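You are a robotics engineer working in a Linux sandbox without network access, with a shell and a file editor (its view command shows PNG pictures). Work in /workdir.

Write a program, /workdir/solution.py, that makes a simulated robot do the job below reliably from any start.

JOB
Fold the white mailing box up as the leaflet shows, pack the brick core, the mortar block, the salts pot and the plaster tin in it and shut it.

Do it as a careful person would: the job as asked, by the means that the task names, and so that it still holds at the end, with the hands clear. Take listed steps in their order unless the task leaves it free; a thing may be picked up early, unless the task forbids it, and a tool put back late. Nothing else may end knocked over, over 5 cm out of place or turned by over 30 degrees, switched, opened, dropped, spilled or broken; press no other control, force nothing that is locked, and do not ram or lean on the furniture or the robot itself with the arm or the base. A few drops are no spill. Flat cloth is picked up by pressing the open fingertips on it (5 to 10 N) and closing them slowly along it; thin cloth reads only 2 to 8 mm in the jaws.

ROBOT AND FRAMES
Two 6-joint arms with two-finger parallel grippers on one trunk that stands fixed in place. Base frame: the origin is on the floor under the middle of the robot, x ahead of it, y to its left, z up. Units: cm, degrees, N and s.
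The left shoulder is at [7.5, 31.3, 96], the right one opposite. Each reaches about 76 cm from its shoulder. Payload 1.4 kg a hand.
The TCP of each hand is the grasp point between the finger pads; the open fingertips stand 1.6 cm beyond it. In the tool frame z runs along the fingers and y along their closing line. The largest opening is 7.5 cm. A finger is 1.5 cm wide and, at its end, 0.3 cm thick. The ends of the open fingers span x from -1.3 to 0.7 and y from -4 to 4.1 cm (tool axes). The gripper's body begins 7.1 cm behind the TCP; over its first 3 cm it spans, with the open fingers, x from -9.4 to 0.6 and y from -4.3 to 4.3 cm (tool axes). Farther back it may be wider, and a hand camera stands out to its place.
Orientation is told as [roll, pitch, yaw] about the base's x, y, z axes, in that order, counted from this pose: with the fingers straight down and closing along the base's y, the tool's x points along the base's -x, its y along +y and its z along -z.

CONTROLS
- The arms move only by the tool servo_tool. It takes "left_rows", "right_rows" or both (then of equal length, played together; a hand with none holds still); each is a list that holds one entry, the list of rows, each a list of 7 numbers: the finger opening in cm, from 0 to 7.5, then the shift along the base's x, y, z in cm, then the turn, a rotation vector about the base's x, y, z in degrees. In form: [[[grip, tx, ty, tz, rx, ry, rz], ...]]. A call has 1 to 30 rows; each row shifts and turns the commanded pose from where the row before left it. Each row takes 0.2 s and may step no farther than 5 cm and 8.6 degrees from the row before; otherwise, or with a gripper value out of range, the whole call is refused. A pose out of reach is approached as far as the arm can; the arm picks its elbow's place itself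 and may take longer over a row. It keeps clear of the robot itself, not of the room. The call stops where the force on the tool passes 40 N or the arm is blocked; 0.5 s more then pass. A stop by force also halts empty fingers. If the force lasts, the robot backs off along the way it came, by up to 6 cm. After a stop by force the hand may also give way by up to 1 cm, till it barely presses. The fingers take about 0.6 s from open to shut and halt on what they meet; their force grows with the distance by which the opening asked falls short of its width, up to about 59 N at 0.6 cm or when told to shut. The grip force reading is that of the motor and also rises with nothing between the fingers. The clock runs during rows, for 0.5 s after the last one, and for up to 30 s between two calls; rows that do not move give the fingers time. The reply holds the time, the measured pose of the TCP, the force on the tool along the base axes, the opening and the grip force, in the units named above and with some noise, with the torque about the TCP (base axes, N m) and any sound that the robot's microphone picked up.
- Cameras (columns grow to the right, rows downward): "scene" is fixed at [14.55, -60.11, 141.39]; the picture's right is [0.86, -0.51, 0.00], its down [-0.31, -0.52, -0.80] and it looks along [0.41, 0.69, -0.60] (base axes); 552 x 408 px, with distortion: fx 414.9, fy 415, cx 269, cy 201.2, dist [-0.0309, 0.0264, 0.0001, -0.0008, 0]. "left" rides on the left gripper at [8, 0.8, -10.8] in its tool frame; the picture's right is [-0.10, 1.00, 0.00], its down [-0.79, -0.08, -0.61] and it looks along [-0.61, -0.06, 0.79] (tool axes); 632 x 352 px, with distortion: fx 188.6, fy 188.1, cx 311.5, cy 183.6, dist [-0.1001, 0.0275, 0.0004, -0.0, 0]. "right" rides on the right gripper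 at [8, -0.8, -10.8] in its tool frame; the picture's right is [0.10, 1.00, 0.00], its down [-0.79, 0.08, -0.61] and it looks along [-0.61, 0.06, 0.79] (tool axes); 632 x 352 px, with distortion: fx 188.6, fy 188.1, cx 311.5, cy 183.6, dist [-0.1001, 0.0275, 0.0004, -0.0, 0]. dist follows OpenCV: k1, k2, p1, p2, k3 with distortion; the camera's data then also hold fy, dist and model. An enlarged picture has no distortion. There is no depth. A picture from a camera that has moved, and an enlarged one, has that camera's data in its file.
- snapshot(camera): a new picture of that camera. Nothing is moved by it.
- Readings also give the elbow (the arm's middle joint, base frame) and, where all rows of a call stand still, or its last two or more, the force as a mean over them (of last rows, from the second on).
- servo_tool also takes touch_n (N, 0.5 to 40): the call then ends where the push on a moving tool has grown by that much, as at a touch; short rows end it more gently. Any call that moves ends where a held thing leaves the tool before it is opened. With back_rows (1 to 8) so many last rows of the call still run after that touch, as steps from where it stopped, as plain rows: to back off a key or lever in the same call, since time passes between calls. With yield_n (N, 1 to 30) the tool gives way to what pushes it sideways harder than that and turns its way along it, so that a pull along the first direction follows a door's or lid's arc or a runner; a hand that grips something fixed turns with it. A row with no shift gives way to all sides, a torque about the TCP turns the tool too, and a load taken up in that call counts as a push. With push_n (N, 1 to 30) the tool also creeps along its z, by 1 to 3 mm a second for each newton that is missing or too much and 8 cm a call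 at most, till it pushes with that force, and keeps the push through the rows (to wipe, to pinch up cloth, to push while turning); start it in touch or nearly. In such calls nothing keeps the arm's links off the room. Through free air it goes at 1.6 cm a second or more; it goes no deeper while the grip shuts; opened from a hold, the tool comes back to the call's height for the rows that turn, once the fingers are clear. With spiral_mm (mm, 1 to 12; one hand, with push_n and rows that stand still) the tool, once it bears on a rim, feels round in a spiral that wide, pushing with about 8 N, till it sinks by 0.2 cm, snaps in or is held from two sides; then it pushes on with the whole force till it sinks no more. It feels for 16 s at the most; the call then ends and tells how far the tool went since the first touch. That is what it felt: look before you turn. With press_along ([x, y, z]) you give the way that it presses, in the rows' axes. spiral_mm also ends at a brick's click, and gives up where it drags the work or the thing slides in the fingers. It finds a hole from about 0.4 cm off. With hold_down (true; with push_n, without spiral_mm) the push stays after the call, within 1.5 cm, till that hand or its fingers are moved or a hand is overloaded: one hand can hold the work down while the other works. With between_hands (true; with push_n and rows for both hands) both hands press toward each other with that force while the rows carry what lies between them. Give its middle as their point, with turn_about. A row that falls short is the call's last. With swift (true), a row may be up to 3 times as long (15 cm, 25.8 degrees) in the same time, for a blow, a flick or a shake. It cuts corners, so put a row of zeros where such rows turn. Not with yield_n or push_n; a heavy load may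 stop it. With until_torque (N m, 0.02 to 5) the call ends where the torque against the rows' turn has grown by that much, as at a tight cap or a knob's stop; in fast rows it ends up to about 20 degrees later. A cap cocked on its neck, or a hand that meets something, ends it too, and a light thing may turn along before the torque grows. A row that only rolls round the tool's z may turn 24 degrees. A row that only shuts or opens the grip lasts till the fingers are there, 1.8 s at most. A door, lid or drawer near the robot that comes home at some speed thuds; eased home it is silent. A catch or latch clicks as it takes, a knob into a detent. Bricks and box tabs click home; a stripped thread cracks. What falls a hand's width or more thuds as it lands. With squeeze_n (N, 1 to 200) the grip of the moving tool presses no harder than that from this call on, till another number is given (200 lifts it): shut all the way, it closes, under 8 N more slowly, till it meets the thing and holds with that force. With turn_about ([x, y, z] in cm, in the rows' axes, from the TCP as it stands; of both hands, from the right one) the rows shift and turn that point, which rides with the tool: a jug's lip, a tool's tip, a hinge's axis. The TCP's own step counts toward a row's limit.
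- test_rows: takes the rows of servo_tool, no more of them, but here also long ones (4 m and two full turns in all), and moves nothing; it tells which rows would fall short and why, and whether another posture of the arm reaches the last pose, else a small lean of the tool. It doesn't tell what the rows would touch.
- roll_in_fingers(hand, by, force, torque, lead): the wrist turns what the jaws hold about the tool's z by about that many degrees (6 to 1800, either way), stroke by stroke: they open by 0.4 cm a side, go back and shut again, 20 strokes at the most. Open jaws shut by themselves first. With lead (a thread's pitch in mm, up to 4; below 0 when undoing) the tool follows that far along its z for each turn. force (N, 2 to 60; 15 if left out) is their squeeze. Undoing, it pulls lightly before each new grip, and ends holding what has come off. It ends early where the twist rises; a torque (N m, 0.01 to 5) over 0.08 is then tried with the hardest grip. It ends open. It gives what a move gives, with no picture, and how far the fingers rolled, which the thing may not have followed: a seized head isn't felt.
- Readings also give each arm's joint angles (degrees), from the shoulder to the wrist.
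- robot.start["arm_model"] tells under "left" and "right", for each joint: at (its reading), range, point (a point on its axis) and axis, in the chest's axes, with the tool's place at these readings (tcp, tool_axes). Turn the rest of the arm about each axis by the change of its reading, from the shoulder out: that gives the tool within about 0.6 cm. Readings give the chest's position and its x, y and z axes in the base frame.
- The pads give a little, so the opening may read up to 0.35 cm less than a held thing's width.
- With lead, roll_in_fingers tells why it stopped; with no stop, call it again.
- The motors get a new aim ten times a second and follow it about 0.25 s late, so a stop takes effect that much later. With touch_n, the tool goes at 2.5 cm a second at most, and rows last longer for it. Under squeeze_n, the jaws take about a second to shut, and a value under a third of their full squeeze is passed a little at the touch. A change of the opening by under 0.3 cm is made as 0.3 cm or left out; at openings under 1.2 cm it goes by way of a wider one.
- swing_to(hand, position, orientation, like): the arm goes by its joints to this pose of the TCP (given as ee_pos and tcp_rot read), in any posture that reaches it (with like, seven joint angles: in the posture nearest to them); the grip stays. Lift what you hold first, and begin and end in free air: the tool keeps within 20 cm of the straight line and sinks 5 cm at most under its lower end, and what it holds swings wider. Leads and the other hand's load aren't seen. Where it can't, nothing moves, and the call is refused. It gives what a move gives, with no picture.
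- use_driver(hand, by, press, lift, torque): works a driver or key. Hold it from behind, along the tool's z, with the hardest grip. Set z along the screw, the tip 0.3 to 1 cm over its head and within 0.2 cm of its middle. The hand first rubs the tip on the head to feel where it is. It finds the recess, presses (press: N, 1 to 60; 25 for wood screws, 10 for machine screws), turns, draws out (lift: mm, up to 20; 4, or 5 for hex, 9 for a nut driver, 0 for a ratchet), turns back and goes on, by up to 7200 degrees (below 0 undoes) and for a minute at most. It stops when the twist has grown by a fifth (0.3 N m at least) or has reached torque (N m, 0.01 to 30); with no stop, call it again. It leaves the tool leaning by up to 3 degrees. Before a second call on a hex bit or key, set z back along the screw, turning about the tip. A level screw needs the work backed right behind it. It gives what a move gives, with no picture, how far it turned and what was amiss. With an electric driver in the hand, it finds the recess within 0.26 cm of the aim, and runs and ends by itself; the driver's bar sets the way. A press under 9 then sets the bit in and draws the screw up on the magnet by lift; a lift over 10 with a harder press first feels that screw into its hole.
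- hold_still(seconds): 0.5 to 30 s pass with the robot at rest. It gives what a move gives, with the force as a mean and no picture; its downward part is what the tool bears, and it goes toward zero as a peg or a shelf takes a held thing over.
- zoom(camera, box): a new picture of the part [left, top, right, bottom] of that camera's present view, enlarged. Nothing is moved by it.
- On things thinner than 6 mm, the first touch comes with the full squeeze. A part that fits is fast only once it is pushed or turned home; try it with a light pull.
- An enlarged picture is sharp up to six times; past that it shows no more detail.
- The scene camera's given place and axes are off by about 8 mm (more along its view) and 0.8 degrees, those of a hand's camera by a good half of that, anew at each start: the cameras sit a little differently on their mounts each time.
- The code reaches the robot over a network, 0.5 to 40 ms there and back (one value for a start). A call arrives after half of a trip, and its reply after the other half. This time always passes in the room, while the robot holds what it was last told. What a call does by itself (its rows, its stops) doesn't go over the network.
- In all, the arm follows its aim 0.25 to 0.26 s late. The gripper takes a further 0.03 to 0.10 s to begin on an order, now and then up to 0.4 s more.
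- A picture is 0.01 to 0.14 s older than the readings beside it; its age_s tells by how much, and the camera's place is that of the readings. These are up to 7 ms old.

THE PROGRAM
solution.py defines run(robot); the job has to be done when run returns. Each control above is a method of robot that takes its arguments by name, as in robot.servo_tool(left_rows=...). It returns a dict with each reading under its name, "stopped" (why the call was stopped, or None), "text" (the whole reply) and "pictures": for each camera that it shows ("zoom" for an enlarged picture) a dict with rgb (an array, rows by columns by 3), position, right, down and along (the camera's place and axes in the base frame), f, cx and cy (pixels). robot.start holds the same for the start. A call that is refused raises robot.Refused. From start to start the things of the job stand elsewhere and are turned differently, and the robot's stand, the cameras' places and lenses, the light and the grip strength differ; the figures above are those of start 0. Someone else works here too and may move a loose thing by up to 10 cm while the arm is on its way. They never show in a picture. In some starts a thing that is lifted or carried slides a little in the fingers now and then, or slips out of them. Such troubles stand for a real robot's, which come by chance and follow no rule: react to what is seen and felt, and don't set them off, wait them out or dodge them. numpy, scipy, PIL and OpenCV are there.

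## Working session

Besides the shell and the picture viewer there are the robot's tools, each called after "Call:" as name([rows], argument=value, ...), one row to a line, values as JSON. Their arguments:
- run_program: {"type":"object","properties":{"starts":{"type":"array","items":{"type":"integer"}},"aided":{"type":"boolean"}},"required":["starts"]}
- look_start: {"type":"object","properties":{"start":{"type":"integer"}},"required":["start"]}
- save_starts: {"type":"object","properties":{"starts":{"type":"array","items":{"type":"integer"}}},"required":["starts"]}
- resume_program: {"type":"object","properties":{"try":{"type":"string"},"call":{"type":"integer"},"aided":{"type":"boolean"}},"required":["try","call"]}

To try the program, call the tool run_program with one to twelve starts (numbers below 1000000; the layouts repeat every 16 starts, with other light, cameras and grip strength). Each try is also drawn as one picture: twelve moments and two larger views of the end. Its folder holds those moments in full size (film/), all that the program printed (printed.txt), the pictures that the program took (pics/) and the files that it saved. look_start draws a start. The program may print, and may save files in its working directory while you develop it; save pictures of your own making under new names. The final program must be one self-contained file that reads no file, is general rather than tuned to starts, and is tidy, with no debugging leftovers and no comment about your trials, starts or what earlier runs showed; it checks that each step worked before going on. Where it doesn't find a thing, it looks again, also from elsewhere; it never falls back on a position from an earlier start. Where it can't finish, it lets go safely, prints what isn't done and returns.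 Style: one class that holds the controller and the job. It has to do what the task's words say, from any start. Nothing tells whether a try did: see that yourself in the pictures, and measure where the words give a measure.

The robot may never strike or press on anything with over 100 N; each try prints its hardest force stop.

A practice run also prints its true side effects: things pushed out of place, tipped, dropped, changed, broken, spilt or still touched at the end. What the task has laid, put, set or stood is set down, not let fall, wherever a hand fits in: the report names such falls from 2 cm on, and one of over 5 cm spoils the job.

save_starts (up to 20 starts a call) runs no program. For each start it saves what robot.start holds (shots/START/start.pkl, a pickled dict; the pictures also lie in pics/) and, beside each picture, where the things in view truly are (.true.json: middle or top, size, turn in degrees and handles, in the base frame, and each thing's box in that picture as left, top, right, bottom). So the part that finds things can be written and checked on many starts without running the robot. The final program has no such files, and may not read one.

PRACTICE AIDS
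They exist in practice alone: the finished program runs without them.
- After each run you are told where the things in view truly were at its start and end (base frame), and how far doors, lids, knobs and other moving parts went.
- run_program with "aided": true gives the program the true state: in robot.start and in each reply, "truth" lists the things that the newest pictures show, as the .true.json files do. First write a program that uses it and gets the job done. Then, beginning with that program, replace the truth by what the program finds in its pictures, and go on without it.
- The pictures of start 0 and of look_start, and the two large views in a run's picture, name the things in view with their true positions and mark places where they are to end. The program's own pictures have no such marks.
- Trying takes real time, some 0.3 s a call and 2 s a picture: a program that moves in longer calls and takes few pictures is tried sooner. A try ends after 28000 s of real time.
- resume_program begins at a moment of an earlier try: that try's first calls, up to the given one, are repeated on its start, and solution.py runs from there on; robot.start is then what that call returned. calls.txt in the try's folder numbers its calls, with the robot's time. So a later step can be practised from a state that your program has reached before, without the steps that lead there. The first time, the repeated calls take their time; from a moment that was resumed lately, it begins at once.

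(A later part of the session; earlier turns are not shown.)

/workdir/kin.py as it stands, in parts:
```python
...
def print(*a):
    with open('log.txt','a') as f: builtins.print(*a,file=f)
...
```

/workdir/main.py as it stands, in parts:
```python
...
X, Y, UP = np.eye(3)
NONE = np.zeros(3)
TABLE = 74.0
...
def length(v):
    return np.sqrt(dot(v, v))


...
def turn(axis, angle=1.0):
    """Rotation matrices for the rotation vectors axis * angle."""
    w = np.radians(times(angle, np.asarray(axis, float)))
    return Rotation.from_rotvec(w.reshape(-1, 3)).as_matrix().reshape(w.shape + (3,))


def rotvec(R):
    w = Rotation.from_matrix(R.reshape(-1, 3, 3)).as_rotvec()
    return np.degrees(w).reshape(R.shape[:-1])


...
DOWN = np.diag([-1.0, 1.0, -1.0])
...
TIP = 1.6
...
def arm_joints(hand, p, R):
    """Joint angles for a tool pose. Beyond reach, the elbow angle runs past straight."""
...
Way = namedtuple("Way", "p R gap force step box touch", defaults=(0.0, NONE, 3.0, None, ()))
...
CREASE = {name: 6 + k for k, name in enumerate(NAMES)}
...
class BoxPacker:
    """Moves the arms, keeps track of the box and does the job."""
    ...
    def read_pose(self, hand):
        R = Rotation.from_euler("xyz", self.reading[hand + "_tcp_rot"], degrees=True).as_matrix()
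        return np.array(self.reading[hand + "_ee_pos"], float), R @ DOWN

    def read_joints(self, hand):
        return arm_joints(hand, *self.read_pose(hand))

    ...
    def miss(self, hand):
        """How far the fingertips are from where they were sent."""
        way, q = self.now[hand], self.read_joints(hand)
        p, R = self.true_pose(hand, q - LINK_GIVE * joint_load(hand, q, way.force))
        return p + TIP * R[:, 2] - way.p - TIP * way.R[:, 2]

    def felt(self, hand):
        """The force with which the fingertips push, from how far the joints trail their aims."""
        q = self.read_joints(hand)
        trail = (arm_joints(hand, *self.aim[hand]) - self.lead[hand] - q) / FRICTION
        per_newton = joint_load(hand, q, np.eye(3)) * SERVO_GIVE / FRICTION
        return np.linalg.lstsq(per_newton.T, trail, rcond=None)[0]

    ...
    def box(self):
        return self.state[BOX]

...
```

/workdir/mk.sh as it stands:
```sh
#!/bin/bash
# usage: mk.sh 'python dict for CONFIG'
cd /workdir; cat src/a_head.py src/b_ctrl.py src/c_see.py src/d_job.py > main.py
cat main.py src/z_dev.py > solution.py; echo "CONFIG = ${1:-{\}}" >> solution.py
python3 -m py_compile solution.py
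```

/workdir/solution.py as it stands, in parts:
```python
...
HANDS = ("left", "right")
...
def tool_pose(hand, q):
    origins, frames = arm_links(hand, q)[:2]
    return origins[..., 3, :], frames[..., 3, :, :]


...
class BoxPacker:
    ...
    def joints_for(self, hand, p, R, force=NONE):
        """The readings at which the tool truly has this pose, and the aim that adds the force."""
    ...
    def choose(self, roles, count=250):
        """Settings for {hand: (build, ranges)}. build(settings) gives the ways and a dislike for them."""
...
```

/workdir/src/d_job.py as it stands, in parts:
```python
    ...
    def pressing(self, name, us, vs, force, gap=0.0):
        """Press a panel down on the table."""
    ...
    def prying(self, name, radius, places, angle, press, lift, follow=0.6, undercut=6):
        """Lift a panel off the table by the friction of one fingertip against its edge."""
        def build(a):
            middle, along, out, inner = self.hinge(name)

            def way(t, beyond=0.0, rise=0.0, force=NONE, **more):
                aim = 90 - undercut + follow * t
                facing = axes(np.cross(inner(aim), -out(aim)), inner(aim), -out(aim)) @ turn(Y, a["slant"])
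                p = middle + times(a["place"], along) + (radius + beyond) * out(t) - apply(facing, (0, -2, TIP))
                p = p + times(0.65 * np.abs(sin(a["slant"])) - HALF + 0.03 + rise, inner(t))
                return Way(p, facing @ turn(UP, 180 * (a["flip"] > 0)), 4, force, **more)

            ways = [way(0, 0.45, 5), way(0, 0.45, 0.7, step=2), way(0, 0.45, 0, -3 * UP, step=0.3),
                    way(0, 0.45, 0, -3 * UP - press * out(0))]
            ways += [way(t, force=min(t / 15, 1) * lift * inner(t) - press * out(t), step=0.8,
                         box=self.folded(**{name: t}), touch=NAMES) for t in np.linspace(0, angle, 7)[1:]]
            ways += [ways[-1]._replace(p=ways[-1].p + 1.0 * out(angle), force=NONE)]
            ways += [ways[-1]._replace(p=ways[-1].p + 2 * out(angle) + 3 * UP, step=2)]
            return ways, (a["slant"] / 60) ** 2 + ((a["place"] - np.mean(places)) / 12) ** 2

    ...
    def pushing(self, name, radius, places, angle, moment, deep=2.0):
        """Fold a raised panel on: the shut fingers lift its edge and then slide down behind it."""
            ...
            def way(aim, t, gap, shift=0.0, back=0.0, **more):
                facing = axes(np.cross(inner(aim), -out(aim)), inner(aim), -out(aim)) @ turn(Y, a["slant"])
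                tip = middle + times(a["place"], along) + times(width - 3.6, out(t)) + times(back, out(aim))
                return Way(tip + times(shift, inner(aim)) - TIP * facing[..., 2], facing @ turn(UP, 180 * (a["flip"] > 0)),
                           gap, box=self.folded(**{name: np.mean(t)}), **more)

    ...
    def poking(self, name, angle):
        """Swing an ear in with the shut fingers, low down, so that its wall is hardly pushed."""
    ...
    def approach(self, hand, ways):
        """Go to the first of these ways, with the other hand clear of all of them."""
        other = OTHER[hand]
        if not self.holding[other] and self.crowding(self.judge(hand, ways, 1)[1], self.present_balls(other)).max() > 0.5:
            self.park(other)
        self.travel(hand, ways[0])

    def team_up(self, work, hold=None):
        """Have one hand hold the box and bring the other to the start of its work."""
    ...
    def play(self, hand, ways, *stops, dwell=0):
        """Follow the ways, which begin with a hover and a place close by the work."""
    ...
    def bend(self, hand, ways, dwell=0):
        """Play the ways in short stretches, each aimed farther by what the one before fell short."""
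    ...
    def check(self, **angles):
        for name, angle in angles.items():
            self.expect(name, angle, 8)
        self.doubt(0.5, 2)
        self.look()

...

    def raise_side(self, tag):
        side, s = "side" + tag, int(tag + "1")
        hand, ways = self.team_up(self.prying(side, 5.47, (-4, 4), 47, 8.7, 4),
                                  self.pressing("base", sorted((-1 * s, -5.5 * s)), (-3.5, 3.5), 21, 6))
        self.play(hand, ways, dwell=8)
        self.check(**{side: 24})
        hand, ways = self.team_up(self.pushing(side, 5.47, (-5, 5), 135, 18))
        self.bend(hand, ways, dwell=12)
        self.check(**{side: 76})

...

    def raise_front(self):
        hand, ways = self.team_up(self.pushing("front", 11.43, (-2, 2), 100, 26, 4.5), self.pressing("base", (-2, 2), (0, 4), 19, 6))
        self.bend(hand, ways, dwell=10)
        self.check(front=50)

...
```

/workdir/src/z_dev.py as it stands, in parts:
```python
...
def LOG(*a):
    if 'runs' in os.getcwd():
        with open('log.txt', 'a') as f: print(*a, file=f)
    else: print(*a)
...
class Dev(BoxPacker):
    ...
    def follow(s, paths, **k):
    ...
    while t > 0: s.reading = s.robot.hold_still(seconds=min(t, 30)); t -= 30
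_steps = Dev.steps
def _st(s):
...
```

View /tmp/m.png

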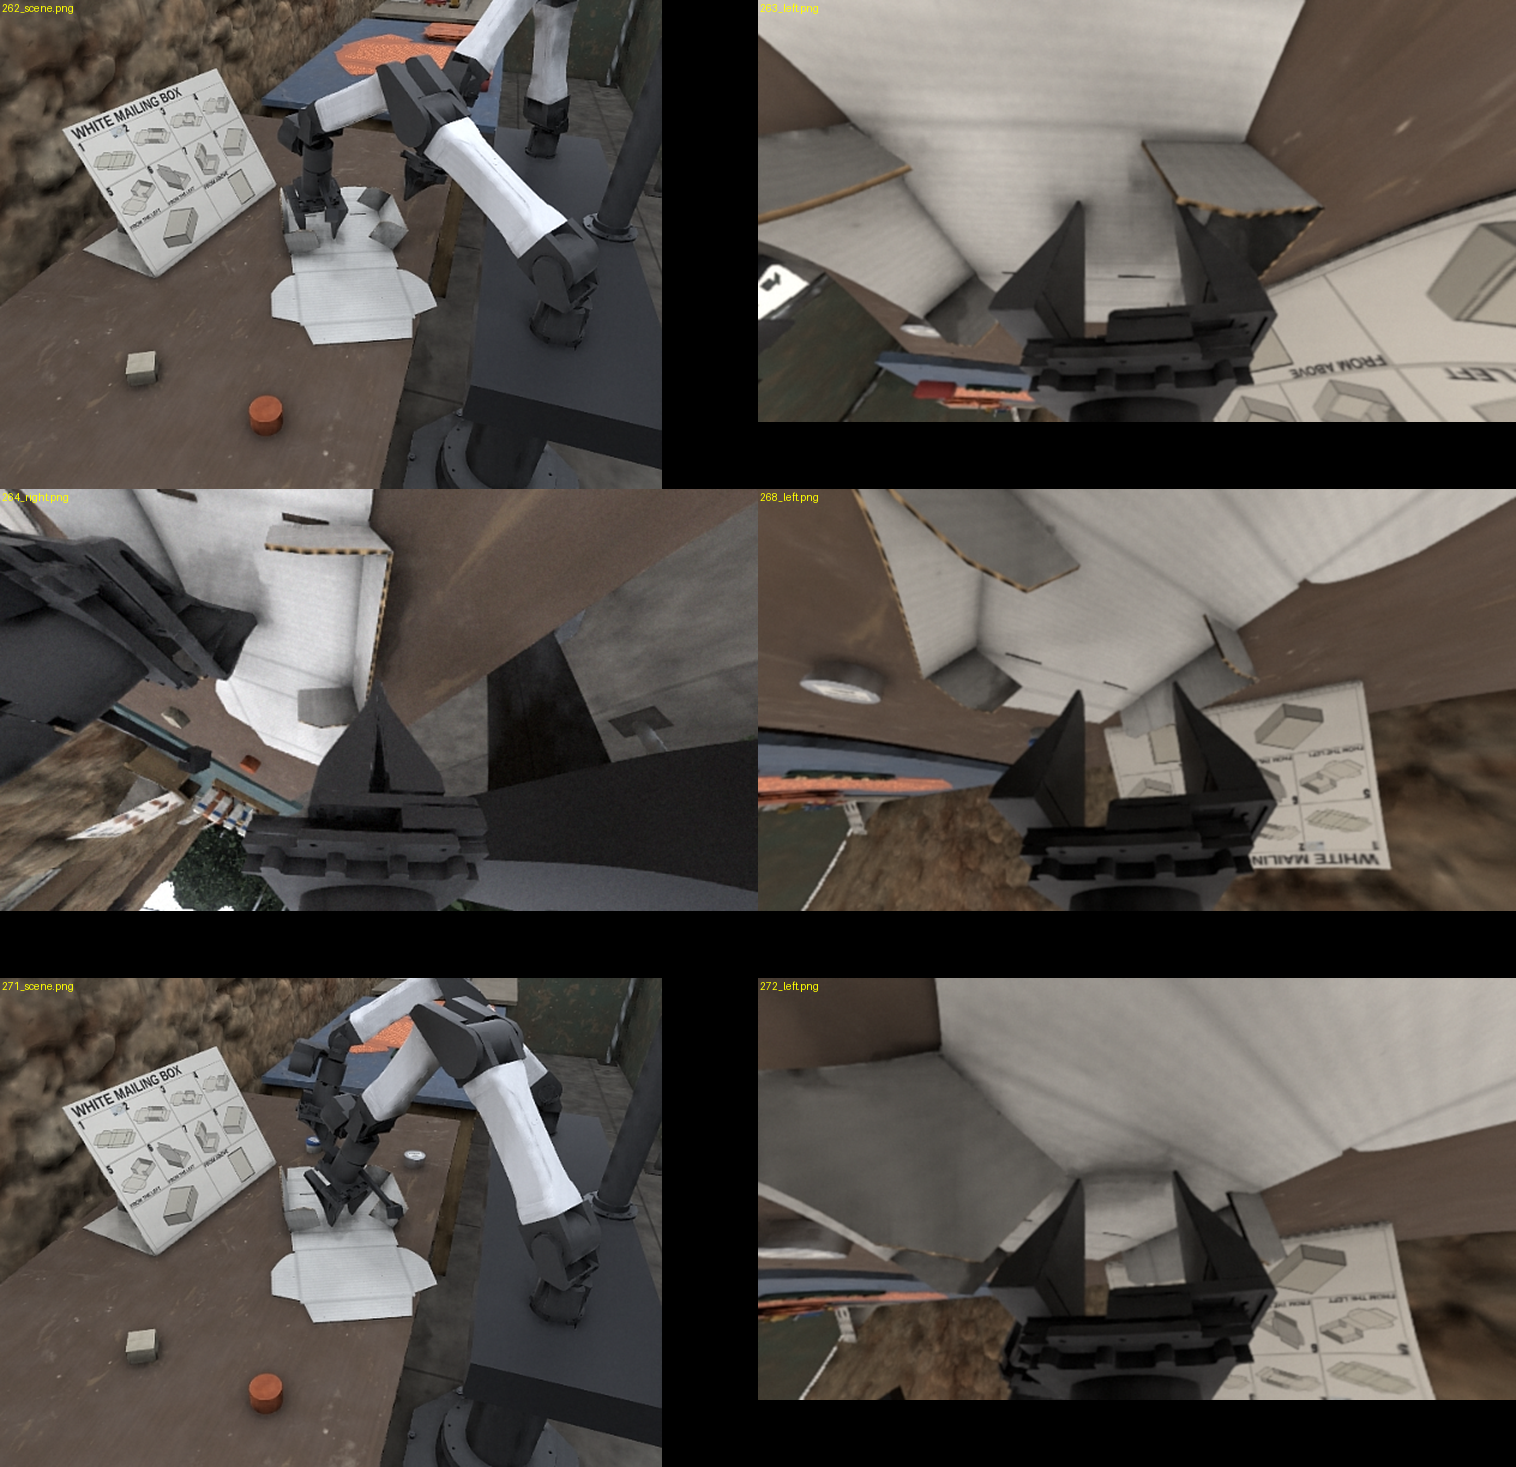

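```bash
cd /workdir
python3 - <<'E'
s=open('src/d_job.py').read()
s=s.replace('''            ways = [way(0, 0.45, 5), way(0, 0.45, 0.7, step=2), way(0, 0.45, 0, -3 * UP, step=0.3),
                    way(0, 0.45, 0, -3 * UP - press * out(0))]
            ways += [way(t, force=min(t / 15, 1) * lift * inner(t) - press * out(t), step=0.8,
''','''            ways = [way(0, 0.6, 5), way(0, 0.6, 0.7, step=2), way(0, 0.6, 0, -5 * UP, step=0.3),
                    way(0, 0.6, 0, -5 * UP - 0.7 * press * out(0)), way(0, 0, 0, -3 * UP - press * out(0), step=0.25)]
            ways += [way(t, force=min(t / 15, 1) * lift * inner(t) - np.interp(t, (20, 45), (1, 0.8)) * press * out(t), step=0.8,
''')
a=s.index('    def raise_side(')
s=s[:a]+'''    def angle(self, name):
        return self.box[CREASE[name]]

    def raise_side(self, tag):
        side, s = "side" + tag, int(tag + "1")
        for _ in range(4):
            if self.angle(side) < 13:
                hand, ways = self.team_up(self.prying(side, 5.47, (-4, 4), 50, 8.7, 4),
                                          self.pressing("base", sorted((-1 * s, -5.5 * s)), (-3.5, 3.5), 26, 6))
                self.play(hand, ways, 5, dwell=8)
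                self.check(**{side: 22})
            elif self.angle(side) < 70:
                hand, ways = self.team_up(self.pushing(side, 5.47, (-5, 5), 133, 18))
                self.bend(hand, ways, dwell=12)
                self.check(**{side: 78})

    def fold_ear(self, name):
        for _ in range(3):
            if self.angle(name) < 75:
                hand, ways = self.team_up(self.poking(name, 152), self.pressing("base", (-6, 6), (-6, 6), 15, 6))
                self.bend(hand, ways, dwell=12)
                self.check(**{name: 88})

    def right_side(self, tag):
        side, s = "side" + tag, int(tag + "1")
        hand, ways = self.team_up(self.pushing(side, 5.47, (-5, 5), 95, 18), self.pressing("base", (-6, 6), (-5, 5), 15, 6))
        self.play(hand, ways)
        self.check(**{side: 78})

    def pry_front(self):
        for _ in range(3):
            if self.angle("front") < 7:
                hand, ways = self.team_up(self.prying("front", 11.43, (-2, 2), 52, 6, 2.7), self.pressing("base", (-2, 2), (-2, 3), 22, 6))
                self.play(hand, ways, 5, 9, dwell=8)
                self.check(front=18, top=0, inner=0)

'''+s[s.index('    def raise_front('):]
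open('src/d_job.py','w').write(s)
E
./mk.sh "{'resume':'027_start12/state2','until':11,'cheat':True}"; grep '==' runs/027_start12/log.txt | head -3
```

```text
== 1 <lambda> call 31
== 2 <lambda> call 70
== 3 <lambda> call 102
```

Call:
resume_program(try="027_start12", call=70, aided=true)

```text
start 12: the program ran to its end; ended at 141 s after 13 calls; force stops 0; side effects: lab box is still touched; picture: runs/028_start12/film.png
truly, at the start (base frame, cm): white mailing box middle [44.7, -0.7, 74.1], turned 23.0 degrees; brick core middle [41.2, 47.7, 75.4], turned -167.0 degrees; white mailing box inside top [44.7, -0.5, 74.3], turned 23.0 degrees; mortar block middle [61.8, 45.7, 75.4], turned 29.0 degrees; salts pot middle [58.8, -26.2, 75.5], turned 160.0 degrees; plaster tin middle [33.2, -27.1, 75.3], turned -158.0 degrees; white mailing box left side middle [32.8, -5.7, 74.1], turned to 0.0 degrees (shut 90.0, open 0.0); white mailing box left front ear middle [36.8, -15.1, 74.1], turned to -0.0 degrees (shut 90.0, open 0.0); white mailing box left back ear middle [28.9, 3.8, 74.1], turned to 0.0 degrees (shut 90.0, open 0.0); white mailing box front wall middle [48.8, -10.3, 74.1], turned to -0.0 degrees (shut 90.0, open 0.0); white mailing box wall top middle [50.0, -13.1, 74.1], turned to -0.0 degrees (shut 90.0, open 0.0); white mailing box left lid wing middle [25.9, 13.8, 74.1], turned to 0.0 degrees (shut 90.0, open 0.0); white mailing box lid middle [36.9, 18.1, 74.1], turned to 0.0 degrees (shut 90.0, open 0.0); white mailing box inner wall middle [51.1, -15.9, 74.1], turned to -0.0 degrees (shut 90.0, open 0.0); white mailing box lid flap middle [33.2, 26.8, 74.1], turned to 0.0 degrees (shut 90.0, open 0.0); white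 mailing box back wall middle [40.7, 9.0, 74.1], turned to -0.0 degrees (shut 90.0, open 0.0)
truly, at the end (base frame, cm): white mailing box middle [45.1, -0.5, 74.1], turned 24.0 degrees; brick core middle [41.2, 47.7, 75.4], turned -167.0 degrees; white mailing box inside top [45.0, -0.4, 74.3], turned 24.0 degrees; mortar block middle [61.8, 45.7, 75.4], turned 29.0 degrees; salts pot middle [58.8, -26.2, 75.5], turned 160.0 degrees; plaster tin middle [33.2, -27.1, 75.3], turned -158.0 degrees; white mailing box left side middle [35.4, -4.9, 76.9], turned to 80.0 degrees (shut 90.0, open 0.0); white mailing box front wall middle [49.4, -10.0, 74.2], turned to 0.0 degrees (shut 90.0, open 0.0); white mailing box right back ear middle [52.7, 14.1, 74.2], turned to 0.0 degrees (shut 90.0, open 0.0); white mailing box left front ear middle [39.6, -14.3, 76.8], turned to -1.3 degrees (shut 90.0, open 0.0); white mailing box right side middle [56.9, 4.8, 74.2], turned to 1.0 degrees (shut 90.0, open 0.0); white mailing box wall top middle [50.7, -12.9, 74.2], turned to -0.0 degrees (shut 90.0, open 0.0); white mailing box inner wall middle [51.9, -15.6, 74.2], turned to -0.0 degrees (shut 90.0, open 0.0); white mailing box back wall middle [40.8, 9.0, 74.1], turned to -0.0 degrees (shut 90.0, open 0.0); white mailing box left back ear middle [31.2, 4.4, 76.8], turned to -1.3 degrees (shut 90.0, open 0.0); white mailing box right lid wing middle [47.4, 23.1, 74.2], turned to 0.0 degrees (shut 90.0, open 0.0)
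truly, parts that move: white mailing box left side turns from 90 (shut) to 0 (open) degrees: 0 at the start, 0 to 135 on the way, 80 at the end; white mailing box left front ear turns from 90 (shut) to 0 (open) degrees: -0 at the start, -1.4 to -0 on the way, -1.3 at the end; white mailing box left back ear turns from 90 (shut) to 0 (open) degrees: 0 at the start, -1.3 to 0 on the way, -1.3 at the end; white mailing box front wall turns from 90 (shut) to 0 (open) degrees: -0 at the start, -0 to -0 on the way, 0 at the end; white mailing box wall top turns from 90 (shut) to 0 (open) degrees: -0 at the start, -0 to -0 on the way, -0 at the end; white mailing box left lid wing turns from 90 (shut) to 0 (open) degrees: 0 at the start, 0 to 0 on the way, 0 at the end; white mailing box lid turns from 90 (shut) to 0 (open) degrees: 0 at the start, 0 to 0 on the way, -0 at the end; white mailing box inner wall turns from 90 (shut) to 0 (open) degrees: -0 at the start, -0 to -0 on the way, -0 at the end
```

```bash
cd /workdir; cat runs/028_start12/log.txt | grep -v ' g [56]' | cut -c1-200
```

```text
== 2 <lambda> call 70
 c71 l | s-=80 at=45.2,-0.5,24/0
  plan left 1.5
 c74 look 142/147 45.3 -0.2 24.0  | OFF s-=84(80)
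   ## stopped stopped in row 9 (left hand): the arm was blocked (hand on something outside); the commanded pose is now the measured one
lf.send(aims, **options)
    ~~~~~~~~~^^^^^^^^^^^^^^^^^
  File "solution.py", line 408, in send
    raise Setback("the arm stopped: " + why)
<run_path>.Setback: the arm stopped: stopped in row 9 (left hand): the arm was blocked (hand on something outside); the commanded pose is now the measured one

== end call 83 be-=-1 fe-=-1 s-=80 s+=1 at=45.1,-0.5,24/0
```

```bash
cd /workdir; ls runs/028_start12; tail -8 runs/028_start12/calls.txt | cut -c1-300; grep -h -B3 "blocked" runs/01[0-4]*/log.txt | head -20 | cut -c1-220
```

```text
calls.txt
film
film.png
log.txt
pics
printed.txt
solution.py
76 134.2 s servo_tool
77 134.2 s snapshot
78 134.2 s snapshot
79 134.2 s snapshot
80 135.7 s servo_tool
81 138.5 s servo_tool
82 139.8 s servo_tool
83 140.5 s swing_to
  shot 0 >> box [ 0.1 -0.1  0.1] -4.0 0 
push l 7.4 want -1.0 0.0 0.6 is -1.50 0.51 0.66 dR 1 2 -0 Fz 26.1 g 0.0  >> box [ 0.1 -0.1  0.1] -4.0 0 
push r 7.4 want 15.6 -1.0 0.0 is 14.87 -1.25 -0.04 dR -1 1 0 Fz 2.6 g 4.03  >> box [ 0.1 -0.1  0.1] -4.0 0 
lift 5 r 8.8 want 15.6 -1.0 0.5 is 16.60 -0.76 0.29 dR -0 -3 1 Fz -0.5 g 3.88 stopped in row 2 (right hand): the arm was blocked (hand on something outside); the commanded pose is now the measured one >> box [ 0.1 -0.2  
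```

```bash
cd /workdir; python3 - <<'E'
s=open('src/z_dev.py').read()
b=s.index('_steps = Dev.steps')
s=s[:b]+'''def exp3(s):
    for hand, p, R, d in (('left', (56, 12, 0), turn(X, -30) @ DOWN, -X), ('left', (45, 35, 0), DOWN, -Y), ('left', (45, 35, 0), DOWN, X), ('right', (40, -32, 0), turn(UP, 60) @ DOWN, -X), ('right', (40, -32, 0), DOWN, NONE)):
        p = np.array(p, float) + (0, 0, TABLE + 0.3) - TIP * R[:, 2]
        s.approach(hand, [Way(p + 6 * UP, R, 0)])
        BoxPacker.follow(s, {hand: [Way(p + UP, R, 0), Way(p, R, 0, -18 * UP, step=.5)]})
        last = ''
        for N in np.arange(5, 18, 1.):
            try: BoxPacker.follow(s, {hand: [Way(p, R, 0, (-18 - (0 if d.any() else N * 1.3)) * UP + N * d)]})
            except Setback as e: LOG('stop at', N, str(e)[:90]); break
            a, b = s.aim[hand], s.read_pose(hand)
            t = f"{N} lag {length(a[0] - b[0]):.1f} rot {length(rotvec(a[1] @ b[1].T)):.1f} q {np.round(arm_joints(hand, *a) - s.read_joints(hand), 1)} felt {np.round(s.felt(hand), 1)} miss {length(s.miss(hand)):.1f}"
            if N in (6, 9): LOG(t)
            last = t
        else: BoxPacker.follow(s, {hand: [Way(p + UP, R, 0), Way(p + 6 * UP, R, 0)]})
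        LOG(last, s.reading[hand + '_wrist_force'])
'''+s[b:]
open('src/z_dev.py','w').write(s)
E
./mk.sh "{'resume':'017_start12/state1','swap':{1:'exp3'},'until':2,'cheat':True}"
```

```text
(no output)
```

Call:
resume_program(try="017_start12", call=31, aided=true)

```text
start 12: the program ran to its end; ended at 58 s after 3 calls; force stops 0; side effects: none; picture: runs/029_start12/film.png
truly, at the start (base frame, cm): white mailing box middle [44.7, -0.7, 74.1], turned 23.0 degrees; brick core middle [41.2, 47.7, 75.4], turned -167.0 degrees; white mailing box inside top [44.7, -0.5, 74.3], turned 23.0 degrees; mortar block middle [61.8, 45.7, 75.4], turned 29.0 degrees; salts pot middle [58.8, -26.2, 75.5], turned 160.0 degrees; plaster tin middle [33.2, -27.1, 75.3], turned -158.0 degrees; white mailing box left side middle [32.8, -5.7, 74.1], turned to 0.0 degrees (shut 90.0, open 0.0); white mailing box left front ear middle [36.8, -15.1, 74.1], turned to -0.0 degrees (shut 90.0, open 0.0); white mailing box left back ear middle [28.9, 3.8, 74.1], turned to 0.0 degrees (shut 90.0, open 0.0); white mailing box front wall middle [48.8, -10.3, 74.1], turned to -0.0 degrees (shut 90.0, open 0.0); white mailing box wall top middle [50.0, -13.1, 74.1], turned to -0.0 degrees (shut 90.0, open 0.0); white mailing box left lid wing middle [25.9, 13.8, 74.1], turned to 0.0 degrees (shut 90.0, open 0.0); white mailing box lid middle [36.9, 18.1, 74.1], turned to 0.0 degrees (shut 90.0, open 0.0); white mailing box inner wall middle [51.1, -15.9, 74.1], turned to -0.0 degrees (shut 90.0, open 0.0); white mailing box lid flap middle [33.2, 26.8, 74.1], turned to 0.0 degrees (shut 90.0, open 0.0); white mailing box back wall middle [40.7, 9.0, 74.1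], turned to -0.0 degrees (shut 90.0, open 0.0)
truly, at the end (base frame, cm): white mailing box middle [44.7, -0.7, 74.1], turned 23.0 degrees; brick core middle [41.2, 47.7, 75.4], turned -167.0 degrees; white mailing box inside top [44.7, -0.5, 74.3], turned 23.0 degrees; mortar block middle [61.8, 45.7, 75.4], turned 29.0 degrees; salts pot middle [58.8, -26.2, 75.5], turned 160.0 degrees; plaster tin middle [33.2, -27.1, 75.3], turned -158.0 degrees; white mailing box right back ear middle [52.7, 13.8, 74.1], turned to 0.0 degrees (shut 90.0, open 0.0); white mailing box right lid wing middle [47.6, 23.0, 74.1], turned to 0.0 degrees (shut 90.0, open 0.0); white mailing box right side middle [56.6, 4.3, 74.1], turned to 0.0 degrees (shut 90.0, open 0.0); white mailing box back wall middle [40.7, 9.0, 74.1], turned to -0.0 degrees (shut 90.0, open 0.0); white mailing box lid middle [36.9, 18.1, 74.1], turned to 0.0 degrees (shut 90.0, open 0.0); white mailing box right front ear middle [60.6, -5.1, 74.1], turned to -0.0 degrees (shut 90.0, open 0.0); white mailing box lid flap middle [33.2, 26.8, 74.1], turned to 0.0 degrees (shut 90.0, open 0.0); leaflet middle [78.4, 2.9, 87.3], turned -100.0 degrees; white mailing box front wall middle [48.8, -10.3, 74.1], turned to -0.0 degrees (shut 90.0, open 0.0); white mailing box left back ear middle [28.9, 3.8, 74.1], turned to 0.0 degrees (shut 90.0, open 0.0)
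truly, parts that move: white mailing box left side turns from 90 (shut) to 0 (open) degrees: 0 at the start, 0 to 0 on the way, 0 at the end; white mailing box left front ear turns from 90 (shut) to 0 (open) degrees: -0 at the start, -0 to -0 on the way, -0 at the end; white mailing box left back ear turns from 90 (shut) to 0 (open) degrees: 0 at the start, 0 to 0 on the way, 0 at the end; white mailing box front wall turns from 90 (shut) to 0 (open) degrees: -0 at the start, -0 to -0 on the way, -0 at the end; white mailing box wall top turns from 90 (shut) to 0 (open) degrees: -0 at the start, -0 to -0 on the way, -0 at the end; white mailing box left lid wing turns from 90 (shut) to 0 (open) degrees: 0 at the start, 0 to 0 on the way, 0 at the end; white mailing box lid turns from 90 (shut) to 0 (open) degrees: 0 at the start, 0 to 0 on the way, 0 at the end; white mailing box inner wall turns from 90 (shut) to 0 (open) degrees: -0 at the start, -0 to -0 on the way, -0 at the end
```

```bash
cd /workdir; cat runs/029_start12/log.txt | grep -v '##' | cut -c1-200
```

```text
== 1 <lambda> call 31
n travel
    self.send({hand: self.with_lead(hand, q, q, np.interp(t, (0, 1), gaps))})
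    ~~~~~~~~~^^^^^^^^^^^^^^^^^^^^^^^^^^^^^^^^^^^^^^^^^^^^^^^^^^^^^^^^^^^^^^^^
  File "solution.py", line 408, in send
    raise Setback("the arm stopped: " + why)
<run_path>.Setback: the arm stopped: out of reach

== end call 34 at=44.7,-0.7,23/0
```

```bash
cd /workdir; sed -i "s/('left', (56, 12, 0), turn(X, -30) @ DOWN, -X)/('left', (54, 30, 0), turn(X, -30) @ DOWN, -X)/" src/z_dev.py; ./mk.sh "{'resume':'017_start12/state1','swap':{1:'exp3'},'until':2,'cheat':True}"; python3 - <<'E'
import sys; sys.argv=['x']
exec(open('/workdir/main.py').read())
for hand,p,R in (('left', (54, 30, 0), turn(X, -30) @ DOWN),('left', (45, 35, 0), DOWN),('right', (40, -32, 0), turn(UP, 60) @ DOWN)):
    print(np.round(arm_joints(hand,np.array(p)+(0,0,76.),R)))
E
```

```text
[  9.  88.  13.  84. -30.  10.]
[ 7. 50. 85. 45.  0.  7.]
[  3.  37. 110.  33.   0. -57.]
```

Call:
resume_program(try="017_start12", call=31, aided=true)

```text
start 12: the program ran to its end; ended at 133 s after 73 calls; force stops 1, the hardest at 40 N; side effects: none; picture: runs/030_start12/film.png
truly, at the start (base frame, cm): white mailing box middle [44.7, -0.7, 74.1], turned 23.0 degrees; brick core middle [41.2, 47.7, 75.4], turned -167.0 degrees; white mailing box inside top [44.7, -0.5, 74.3], turned 23.0 degrees; mortar block middle [61.8, 45.7, 75.4], turned 29.0 degrees; salts pot middle [58.8, -26.2, 75.5], turned 160.0 degrees; plaster tin middle [33.2, -27.1, 75.3], turned -158.0 degrees; white mailing box left side middle [32.8, -5.7, 74.1], turned to 0.0 degrees (shut 90.0, open 0.0); white mailing box left front ear middle [36.8, -15.1, 74.1], turned to -0.0 degrees (shut 90.0, open 0.0); white mailing box left back ear middle [28.9, 3.8, 74.1], turned to 0.0 degrees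 (shut 90.0, open 0.0); white mailing box front wall middle [48.8, -10.3, 74.1], turned to -0.0 degrees (shut 90.0, open 0.0); white mailing box wall top middle [50.0, -13.1, 74.1], turned to -0.0 degrees (shut 90.0, open 0.0); white mailing box left lid wing middle [25.9, 13.8, 74.1], turned to 0.0 degrees (shut 90.0, open 0.0); white mailing box lid middle [36.9, 18.1, 74.1], turned to 0.0 degrees (shut 90.0, open 0.0); white mailing box inner wall middle [51.1, -15.9, 74.1], turned to -0.0 degrees (shut 90.0, open 0.0); white mailing box lid flap middle [33.2, 26.8, 74.1], turned to 0.0 degrees (shut 90.0, open 0.0); white mailing box back wall middle [40.7, 9.0, 74.1], turned to -0.0 degrees (shut 90.0, open 0.0)
truly, at the end (base frame, cm): white mailing box middle [44.7, -0.7, 74.1], turned 23.0 degrees; brick core middle [41.2, 47.7, 75.4], turned -167.0 degrees; white mailing box inside top [44.7, -0.5, 74.3], turned 23.0 degrees; mortar block middle [61.8, 45.7, 75.4], turned 29.0 degrees; salts pot middle [58.8, -26.2, 75.5], turned 160.0 degrees; plaster tin middle [33.2, -27.1, 75.3], turned -158.0 degrees; white mailing box right lid wing middle [47.6, 23.0, 74.1], turned to 0.0 degrees (shut 90.0, open 0.0); white mailing box lid flap middle [33.2, 26.8, 74.1], turned to 0.0 degrees (shut 90.0, open 0.0); white mailing box left front ear middle [36.8, -15.1, 74.1], turned to -0.0 degrees (shut 90.0, open 0.0); white mailing box lid middle [36.9, 18.1, 74.1], turned to 0.0 degrees (shut 90.0, open 0.0); white mailing box inner wall middle [51.1, -15.9, 74.1], turned to -0.0 degrees (shut 90.0, open 0.0); white mailing box right back ear middle [52.7, 13.8, 74.1], turned to 0.0 degrees (shut 90.0, open 0.0); white mailing box wall top middle [50.0, -13.1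, 74.1], turned to -0.0 degrees (shut 90.0, open 0.0); white mailing box front wall middle [48.8, -10.3, 74.1], turned to -0.0 degrees (shut 90.0, open 0.0); white mailing box back wall middle [40.7, 9.0, 74.1], turned to -0.0 degrees (shut 90.0, open 0.0); white mailing box left side middle [32.8, -5.7, 74.1], turned to 0.0 degrees (shut 90.0, open 0.0)
truly, parts that move: white mailing box left side turns from 90 (shut) to 0 (open) degrees: 0 at the start, 0 to 0 on the way, 0 at the end; white mailing box left front ear turns from 90 (shut) to 0 (open) degrees: -0 at the start, -0 to -0 on the way, -0 at the end; white mailing box left back ear turns from 90 (shut) to 0 (open) degrees: 0 at the start, 0 to 0 on the way, 0 at the end; white mailing box front wall turns from 90 (shut) to 0 (open) degrees: -0 at the start, -0 to -0 on the way, -0 at the end; white mailing box wall top turns from 90 (shut) to 0 (open) degrees: -0 at the start, -0 to -0 on the way, -0 at the end; white mailing box left lid wing turns from 90 (shut) to 0 (open) degrees: 0 at the start, 0 to 0 on the way, 0 at the end; white mailing box lid turns from 90 (shut) to 0 (open) degrees: 0 at the start, 0 to 0 on the way, 0 at the end; white mailing box inner wall turns from 90 (shut) to 0 (open) degrees: -0 at the start, -0 to -0 on the way, -0 at the end
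```

```bash
cd /workdir; cat runs/030_start12/log.txt | grep -v '##' | cut -c1-200
```

```text
== 1 <lambda> call 31
6.0 lag 10.1 rot 15.6 q [-0.2  7.4  5.5  0.1  9.3  1.9] felt [ -5.6  -0.6 -19.9] miss 0.6
9.0 lag 11.0 rot 20.1 q [-0.2  7.   7.6  3.4 10.   1.9] felt [ -8.6  -0.8 -20.8] miss 0.5
stop at 14.0 the arm stopped: out of reach
13.0 lag 12.3 rot 26.8 q [-0.2 11.6  0.3 13.2 10.9  1.9] felt [-14.2   1.  -14.9] miss 0.6 [-7.8, -2.3, 1.2]
6.0 lag 6.2 rot 9.0 q [-1.3  5.5  3.2 -3.9 -7.7 -1.4] felt [  0.2  -6.3 -18.6] miss 0.3
9.0 lag 7.1 rot 12.0 q [ -2.2   5.6   3.2  -3.2 -10.6  -2. ] felt [  0.1  -9.4 -18.5] miss 0.3
17.0 lag 10.2 rot 21.0 q [ -4.3   6.1   2.9  -0.8 -19.4  -4. ] felt [ -0.2 -17.9 -17.3] miss 0.3 [0.2, -1.1, -1.7]
6.0 lag 6.1 rot 11.5 q [ -0.    4.2  -0.6 -15.   -1.3  -0.1] felt [  7.1  -0.  -17.6] miss 0.7
9.0 lag 8.4 rot 18.4 q [ -0.1   3.   -0.8 -20.5  -1.7  -0.1] felt [ 10.5   0.  -18.6] miss 0.9
stop at 15.0 the arm stopped: stopped in row 1 (left hand): the arm was blocked (hand on something outs
14.0 lag 12.9 rot 29.0 q [ -0.3   1.9  -2.6 -28.1  -2.5   0. ] felt [ 16.    0.1 -17.9] miss 1.3 [-2.0, 0.5, 0.4]
6.0 lag 8.9 rot 17.1 q [0.6 5.8 5.1 5.7 3.5 1.4] felt [ -7.2  -0.5 -17.9] miss 0.1
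9.0 lag 11.3 rot 23.5 q [ 0.6  6.3  6.  10.7  3.8  2. ] felt [-10.6  -0.4 -17.7] miss 0.2
stop at 14.0 the arm stopped: stopped in row 1 (right hand): the arm was blocked (hand on something out
13.0 lag 14.4 rot 31.4 q [ 0.3  6.6  7.6 16.7  4.1  2.8] felt [-15.1  -0.6 -18. ] miss 0.4 [0.8, 0.2, 0.4]
6.0 lag 5.5 rot 2.7 q [ 0.   7.1  3.  -7.3  0.1  0.2] felt [ -1.3  -0.1 -25.3] miss 0.4
9.0 lag 6.0 rot 2.5 q [-0.   7.6  3.4 -8.5  0.2  0.2] felt [ -1.6  -0.1 -28.6] miss 0.5
stop at 14.0 the arm stopped: stopped in row 1 (right hand): the force on the tool passed its limit at 
13.0 lag 7.0 rot 3.2 q [ 0.   9.   3.9 -9.8  0.2  0.2] felt [ -2.1  -0.2 -33.9] miss 0.5 [0.2, -0.2, 0.1]
== end call 104 at=44.7,-0.7,23/0
```

```bash
cd /workdir; cat > t1.py <<'E'
exec(open('/workdir/solution.py').read())
calls,D,first=pickle.load(open('runs/027_start12/state2.pkl','rb'))
s=Dev.__new__(Dev); s.__dict__.update(D)
for hand in HANDS: s.holding[hand]=False
work=s.prying('side+', 5.47, (-4, 4), 50, 8.7, 4); hold=s.pressing("base", (-5.5,-1), (-3.5, 3.5), 26, 6)
for k in range(3):
  c,st=s.choose({'left':work,'right':hold}); print(c,{k:round(v,1) for k,v in st['left'].items()})
  for w in work[0](st['left'])[0][2:8]:
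    q,aim=s.joints_for('left',w.p,w.R,w.force); a,b=tool_pose('left',aim),tool_pose('left',q)
    print(np.round(q),np.round(aim-q,1),round(length(a[0]-b[0]),1),round(length(rotvec(a[1]@b[1].T)),1))
E
python3 t1.py
```

```text
1.5326926265264689 {'place': np.float64(4.0), 'slant': np.float64(34.9), 'flip': np.float64(0.2)}
[-17.  61.  66.  32. -29.  39.] [0.  1.8 1.  1.4 1.8 0.2] 3.0 4.6
[-17.  61.  66.  33. -29.  39.] [-1.7  2.6  2.2  8.  -2.7 -1.4] 7.0 13.8
[-17.  60.  68.  32. -29.  39.] [-2.4  2.1  2.3 10.2 -5.3 -2.1] 8.1 16.8
[-18.  55.  76.  25. -26.  39.] [-2.5  0.7  1.5  9.  -7.  -2.3] 7.0 14.6
[-20.  51.  83.  18. -23.  39.] [-2.6  0.6  1.6  9.  -7.7 -2.4] 7.2 14.9
[-21.  48.  89.  12. -19.  39.] [-2.6  0.9  1.8  9.  -7.3 -2.3] 7.5 15.2
1.5911823631862196 {'place': np.float64(3.8), 'slant': np.float64(31.1), 'flip': np.float64(0.7)}
[-18.  64.  59.  39. -26.  39.] [0.  1.8 1.  1.2 1.5 0.2] 2.9 4.2
[-18.  64.  59.  39. -26.  39.] [-1.7  2.6  2.1  7.7 -2.9 -1.4] 6.8 13.5
[-18.  63.  62.  38. -27.  39.] [-2.4  2.1  2.2 10.  -5.5 -2.1] 7.9 16.5
[-19.  57.  70.  31. -23.  39.] [-2.5  0.7  1.5  9.1 -7.  -2.3] 6.9 14.5
[-21.  53.  77.  24. -20.  39.] [-2.7  0.5  1.5  9.1 -7.6 -2.4] 7.2 14.8
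[-22.  49.  84.  17. -16.  39.] [-2.6  0.9  1.7  9.  -7.3 -2.3] 7.4 14.9
1.496587646249921 {'place': np.float64(4.0), 'slant': np.float64(34.9), 'flip': np.float64(0.8)}
[-17.  61.  66.  32. -29.  39.] [0.  1.8 1.  1.4 1.8 0.2] 3.0 4.6
[-17.  61.  66.  33. -29.  39.] [-1.7  2.6  2.2  8.  -2.7 -1.4] 7.0 13.8
[-17.  60.  68.  32. -29.  39.] [-2.4  2.1  2.3 10.2 -5.3 -2.1] 8.1 16.8
[-18.  55.  76.  25. -26.  39.] [-2.5  0.7  1.5  9.  -7.1 -2.3] 7.0 14.6
[-20.  51.  83.  18. -23.  39.] [-2.7  0.6  1.6  9.  -7.7 -2.4] 7.2 14.9
[-21.  48.  89.  12. -19.  39.] [-2.6  0.9  1.8  9.  -7.3 -2.3] 7.5 15.2
```

```bash
cd /workdir
sed -i 's/self.play(hand, ways, 5, dwell=8)/self.play(hand, ways, 4, 5, dwell=8)/; s/self.play(hand, ways, 5, 9, dwell=8)/self.play(hand, ways, 4, 5, 9, dwell=8)/' src/d_job.py
python3 - <<'E'
s=open('/workdir/src/z_dev.py').read()
a=s.index('def exp3'); b=s.index('_steps = Dev.steps')
s=s[:a]+s[b:]
open('/workdir/src/z_dev.py','w').write(s)
E
./mk.sh "{'resume':'027_start12/state2','until':11,'cheat':True}"
```

```text
(no output)
```

Call:
resume_program(try="027_start12", call=70, aided=true)

```text
start 12: the program ran to its end; ended at 531 s after 235 calls; force stops 0; side effects: lab box is still touched; picture: runs/031_start12/film.png
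truly, at the start (base frame, cm): white mailing box middle [44.7, -0.7, 74.1], turned 23.0 degrees; brick core middle [41.2, 47.7, 75.4], turned -167.0 degrees; white mailing box inside top [44.7, -0.5, 74.3], turned 23.0 degrees; mortar block middle [61.8, 45.7, 75.4], turned 29.0 degrees; salts pot middle [58.8, -26.2, 75.5], turned 160.0 degrees; plaster tin middle [33.2, -27.1, 75.3], turned -158.0 degrees; white mailing box left side middle [32.8, -5.7, 74.1], turned to 0.0 degrees (shut 90.0, open 0.0); white mailing box left front ear middle [36.8, -15.1, 74.1], turned to -0.0 degrees (shut 90.0, open 0.0); white mailing box left back ear middle [28.9, 3.8, 74.1], turned to 0.0 degrees (shut 90.0, open 0.0); white mailing box front wall middle [48.8, -10.3, 74.1], turned to -0.0 degrees (shut 90.0, open 0.0); white mailing box wall top middle [50.0, -13.1, 74.1], turned to -0.0 degrees (shut 90.0, open 0.0); white mailing box left lid wing middle [25.9, 13.8, 74.1], turned to 0.0 degrees (shut 90.0, open 0.0); white mailing box lid middle [36.9, 18.1, 74.1], turned to 0.0 degrees (shut 90.0, open 0.0); white mailing box inner wall middle [51.1, -15.9, 74.1], turned to -0.0 degrees (shut 90.0, open 0.0); white mailing box lid flap middle [33.2, 26.8, 74.1], turned to 0.0 degrees (shut 90.0, open 0.0); white mailing box back wall middle [40.7, 9.0, 74.1], turned to -0.0 degrees (shut 90.0, open 0.0)
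truly, at the end (base frame, cm): white mailing box middle [45.3, -0.5, 74.1], turned 24.0 degrees; brick core middle [41.2, 47.7, 75.4], turned -167.0 degrees; white mailing box inside top [45.2, -0.4, 74.3], turned 24.0 degrees; mortar block middle [61.8, 45.7, 75.4], turned 29.0 degrees; salts pot middle [58.8, -26.2, 75.5], turned 160.0 degrees; plaster tin middle [33.2, -27.1, 75.3], turned -158.0 degrees; white mailing box back wall middle [41.1, 9.0, 74.1], turned to 0.0 degrees (shut 90.0, open 0.0); white mailing box right back ear middle [49.4, 9.2, 77.4], turned to 91.2 degrees (shut 90.0, open 0.0); white mailing box inner wall middle [50.5, -12.3, 81.3], turned to 1.4 degrees (shut 90.0, open 0.0); white mailing box left back ear middle [35.0, 3.2, 77.5], turned to 85.6 degrees (shut 90.0, open 0.0); white mailing box right side middle [55.0, 3.8, 76.9], turned to 79.7 degrees (shut 90.0, open 0.0); white mailing box wall top middle [49.8, -10.8, 78.8], turned to 1.4 degrees (shut 90.0, open 0.0); white mailing box left side middle [35.4, -4.9, 76.8], turned to 77.2 degrees (shut 90.0, open 0.0); white mailing box front wall middle [49.0, -9.1, 76.4], turned to 52.9 degrees (shut 90.0, open 0.0); white mailing box right front ear middle [55.3, -4.2, 77.4], turned to 88.8 degrees (shut 90.0, open 0.0); white mailing box left front ear middle [41.0, -10.4, 77.5], turned to 90.6 degrees (shut 90.0, open 0.0)
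truly, parts that move: white mailing box left side turns from 90 (shut) to 0 (open) degrees: 0 at the start, 0 to 91.9 on the way, 77.2 at the end; white mailing box left front ear turns from 90 (shut) to 0 (open) degrees: -0 at the start, -1.3 to 151.8 on the way, 90.6 at the end; white mailing box left back ear turns from 90 (shut) to 0 (open) degrees: 0 at the start, -1.3 to 145.6 on the way, 85.6 at the end; white mailing box front wall turns from 90 (shut) to 0 (open) degrees: -0 at the start, -0.2 to 93.7 on the way, 52.9 at the end; white mailing box wall top turns from 90 (shut) to 0 (open) degrees: -0 at the start, -1.5 to 13.1 on the way, 1.4 at the end; white mailing box left lid wing turns from 90 (shut) to 0 (open) degrees: 0 at the start, 0 to 0 on the way, 0 at the end; white mailing box lid turns from 90 (shut) to 0 (open) degrees: 0 at the start, 0 to 0 on the way, -0 at the end; white mailing box inner wall turns from 90 (shut) to 0 (open) degrees: -0 at the start, -1 to 12 on the way, 1.4 at the end
```

```bash
cd /workdir; cat runs/031_start12/log.txt | grep -v ' g [56]' | cut -c1-200
```

```text
== 2 <lambda> call 70
 c71 l | s-=80 at=45.2,-0.5,24/0
  plan left 1.5
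 c74 look 140/147 45.3 -0.2 24.0  | OFF s-=84(80)
 c81 l -0.2 -0.1 0.2 F -5.7 -0.4 -5.1 g 3.97 | 
 c82 l 0.3 -0.2 0.2 F -8.8 -0.0 -3.4 g 4.0 | 
 c83 l 0.2 -0.1 0.4 F -7.8 0.1 -3.2 g 4.0 | s+=50
 c84 held 0.2 0.0 0.4 
 c85 l | s+=26
  plan left 0.9
 c104 held 0.0 0.2 0.1 s+=134
 c105 rest s+=80
== 3 <lambda> call 108
  plan right 2.2
 c128 held 0.1 0.3 0.1 fe+=149 s+=72 at=45.2,-0.6,24/0
 c129 rest fe+=89
 c132 look 433/520 45.5 -0.2 24.4  | OFF s+=79(72) fe+=86(89)
== 4 <lambda> call 132
  plan right 0.7
 c151 held -0.5 0.1 -0.1 fe-=152 s-=73 at=45.2,-0.5,24/0
 c152 rest fe-=91
 c155 look 403/498 45.4 -0.3 24.0  | OFF s-=82(73)
== 5 <lambda> call 155
  plan left 1.1
 c176 held 0.6 -0.0 0.1 be+=154 s+=70
 c177 rest be+=91
 c180 look 376/432 45.5 -0.1 24.4  | OFF be+=94(91) s+=73(70)
== 6 <lambda> call 180
  plan left 2.1
 c198 held -0.3 -0.2 -0.1 be-=146 s-=66
 c199 rest be-=86
 c202 look 567/631 45.4 -0.1 24.2  | OFF s-=74(66)
== 7 <lambda> call 202
  plan left 1.2
 c212 l 0.4 -0.1 -0.2 F -2.3 -0.6 -1.1 | s+=92
 c213 l | s+=80
== 8 <lambda> call 216
  plan right 0.6
 c231 r -0.3 0.1 -0.1 F 4.6 -0.2 -1.7 | s-=92
 c232 r | s-=81
== 9 pry_front call 235
  plan right 1.7
 c247 r -0.0 0.2 0.3 F 0.4 4.2 -6.1 g 4.02 | 
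 c248 r -0.1 0.2 0.2 F 0.4 5.9 -4.1 g 4.05 | 
 c249 r -0.3 0.3 -0.2 F 0.3 5.5 -0.9 g 4.05 | front=21 inner=12 top=13
 c250 r -0.1 3.2 -1.0 F -0.3 -0.2 -0.5 g 4.0 | front=4 inner=-1 top=-2
 c251 held -1.4 3.0 -0.9 
  plan right 1.7
 c270 r -0.1 0.2 0.2 F -0.1 4.1 -5.1 g 4.02 | front=2
 c271 r -0.0 0.2 0.2 F -0.0 5.8 -3.6 g 4.05 | 
 c272 r -0.2 0.5 0.2 F 0.3 5.0 -1.3 g 4.05 | front=26 inner=11 top=12
 c273 r 0.0 2.9 -1.4 F -0.0 0.5 1.2 g 4.0 | front=7 inner=-1 top=-1
 c274 held -1.2 2.7 -1.4 
== 10 raise_front call 278
  plan right 3.7 {right:{place:-2.0 slant:-30.8 spin:32.6 lean:-0.8 follow:-12.5} left:{u:0.8 v:4.0 heading:36.8 lean:-13.0 tip:0.0}}
 c301 held 1.0 -0.2 0.5 front=94 inner=4 fe-=107 s-=77 fe+=113 top=6 at=45.3,-0.5,24/0
 c302 rest front=53 inner=1 fe-=91 fe+=89 top=1
 c305 look 443/534 45.5 -0.2 24.2  | OFF s-=81(77) front=56(53)
== end call 305 front=53 inner=1 be-=86 fe-=91 s-=77 be+=91 fe+=89 s+=80 top=1 at=45.3,-0.5,24/0
```

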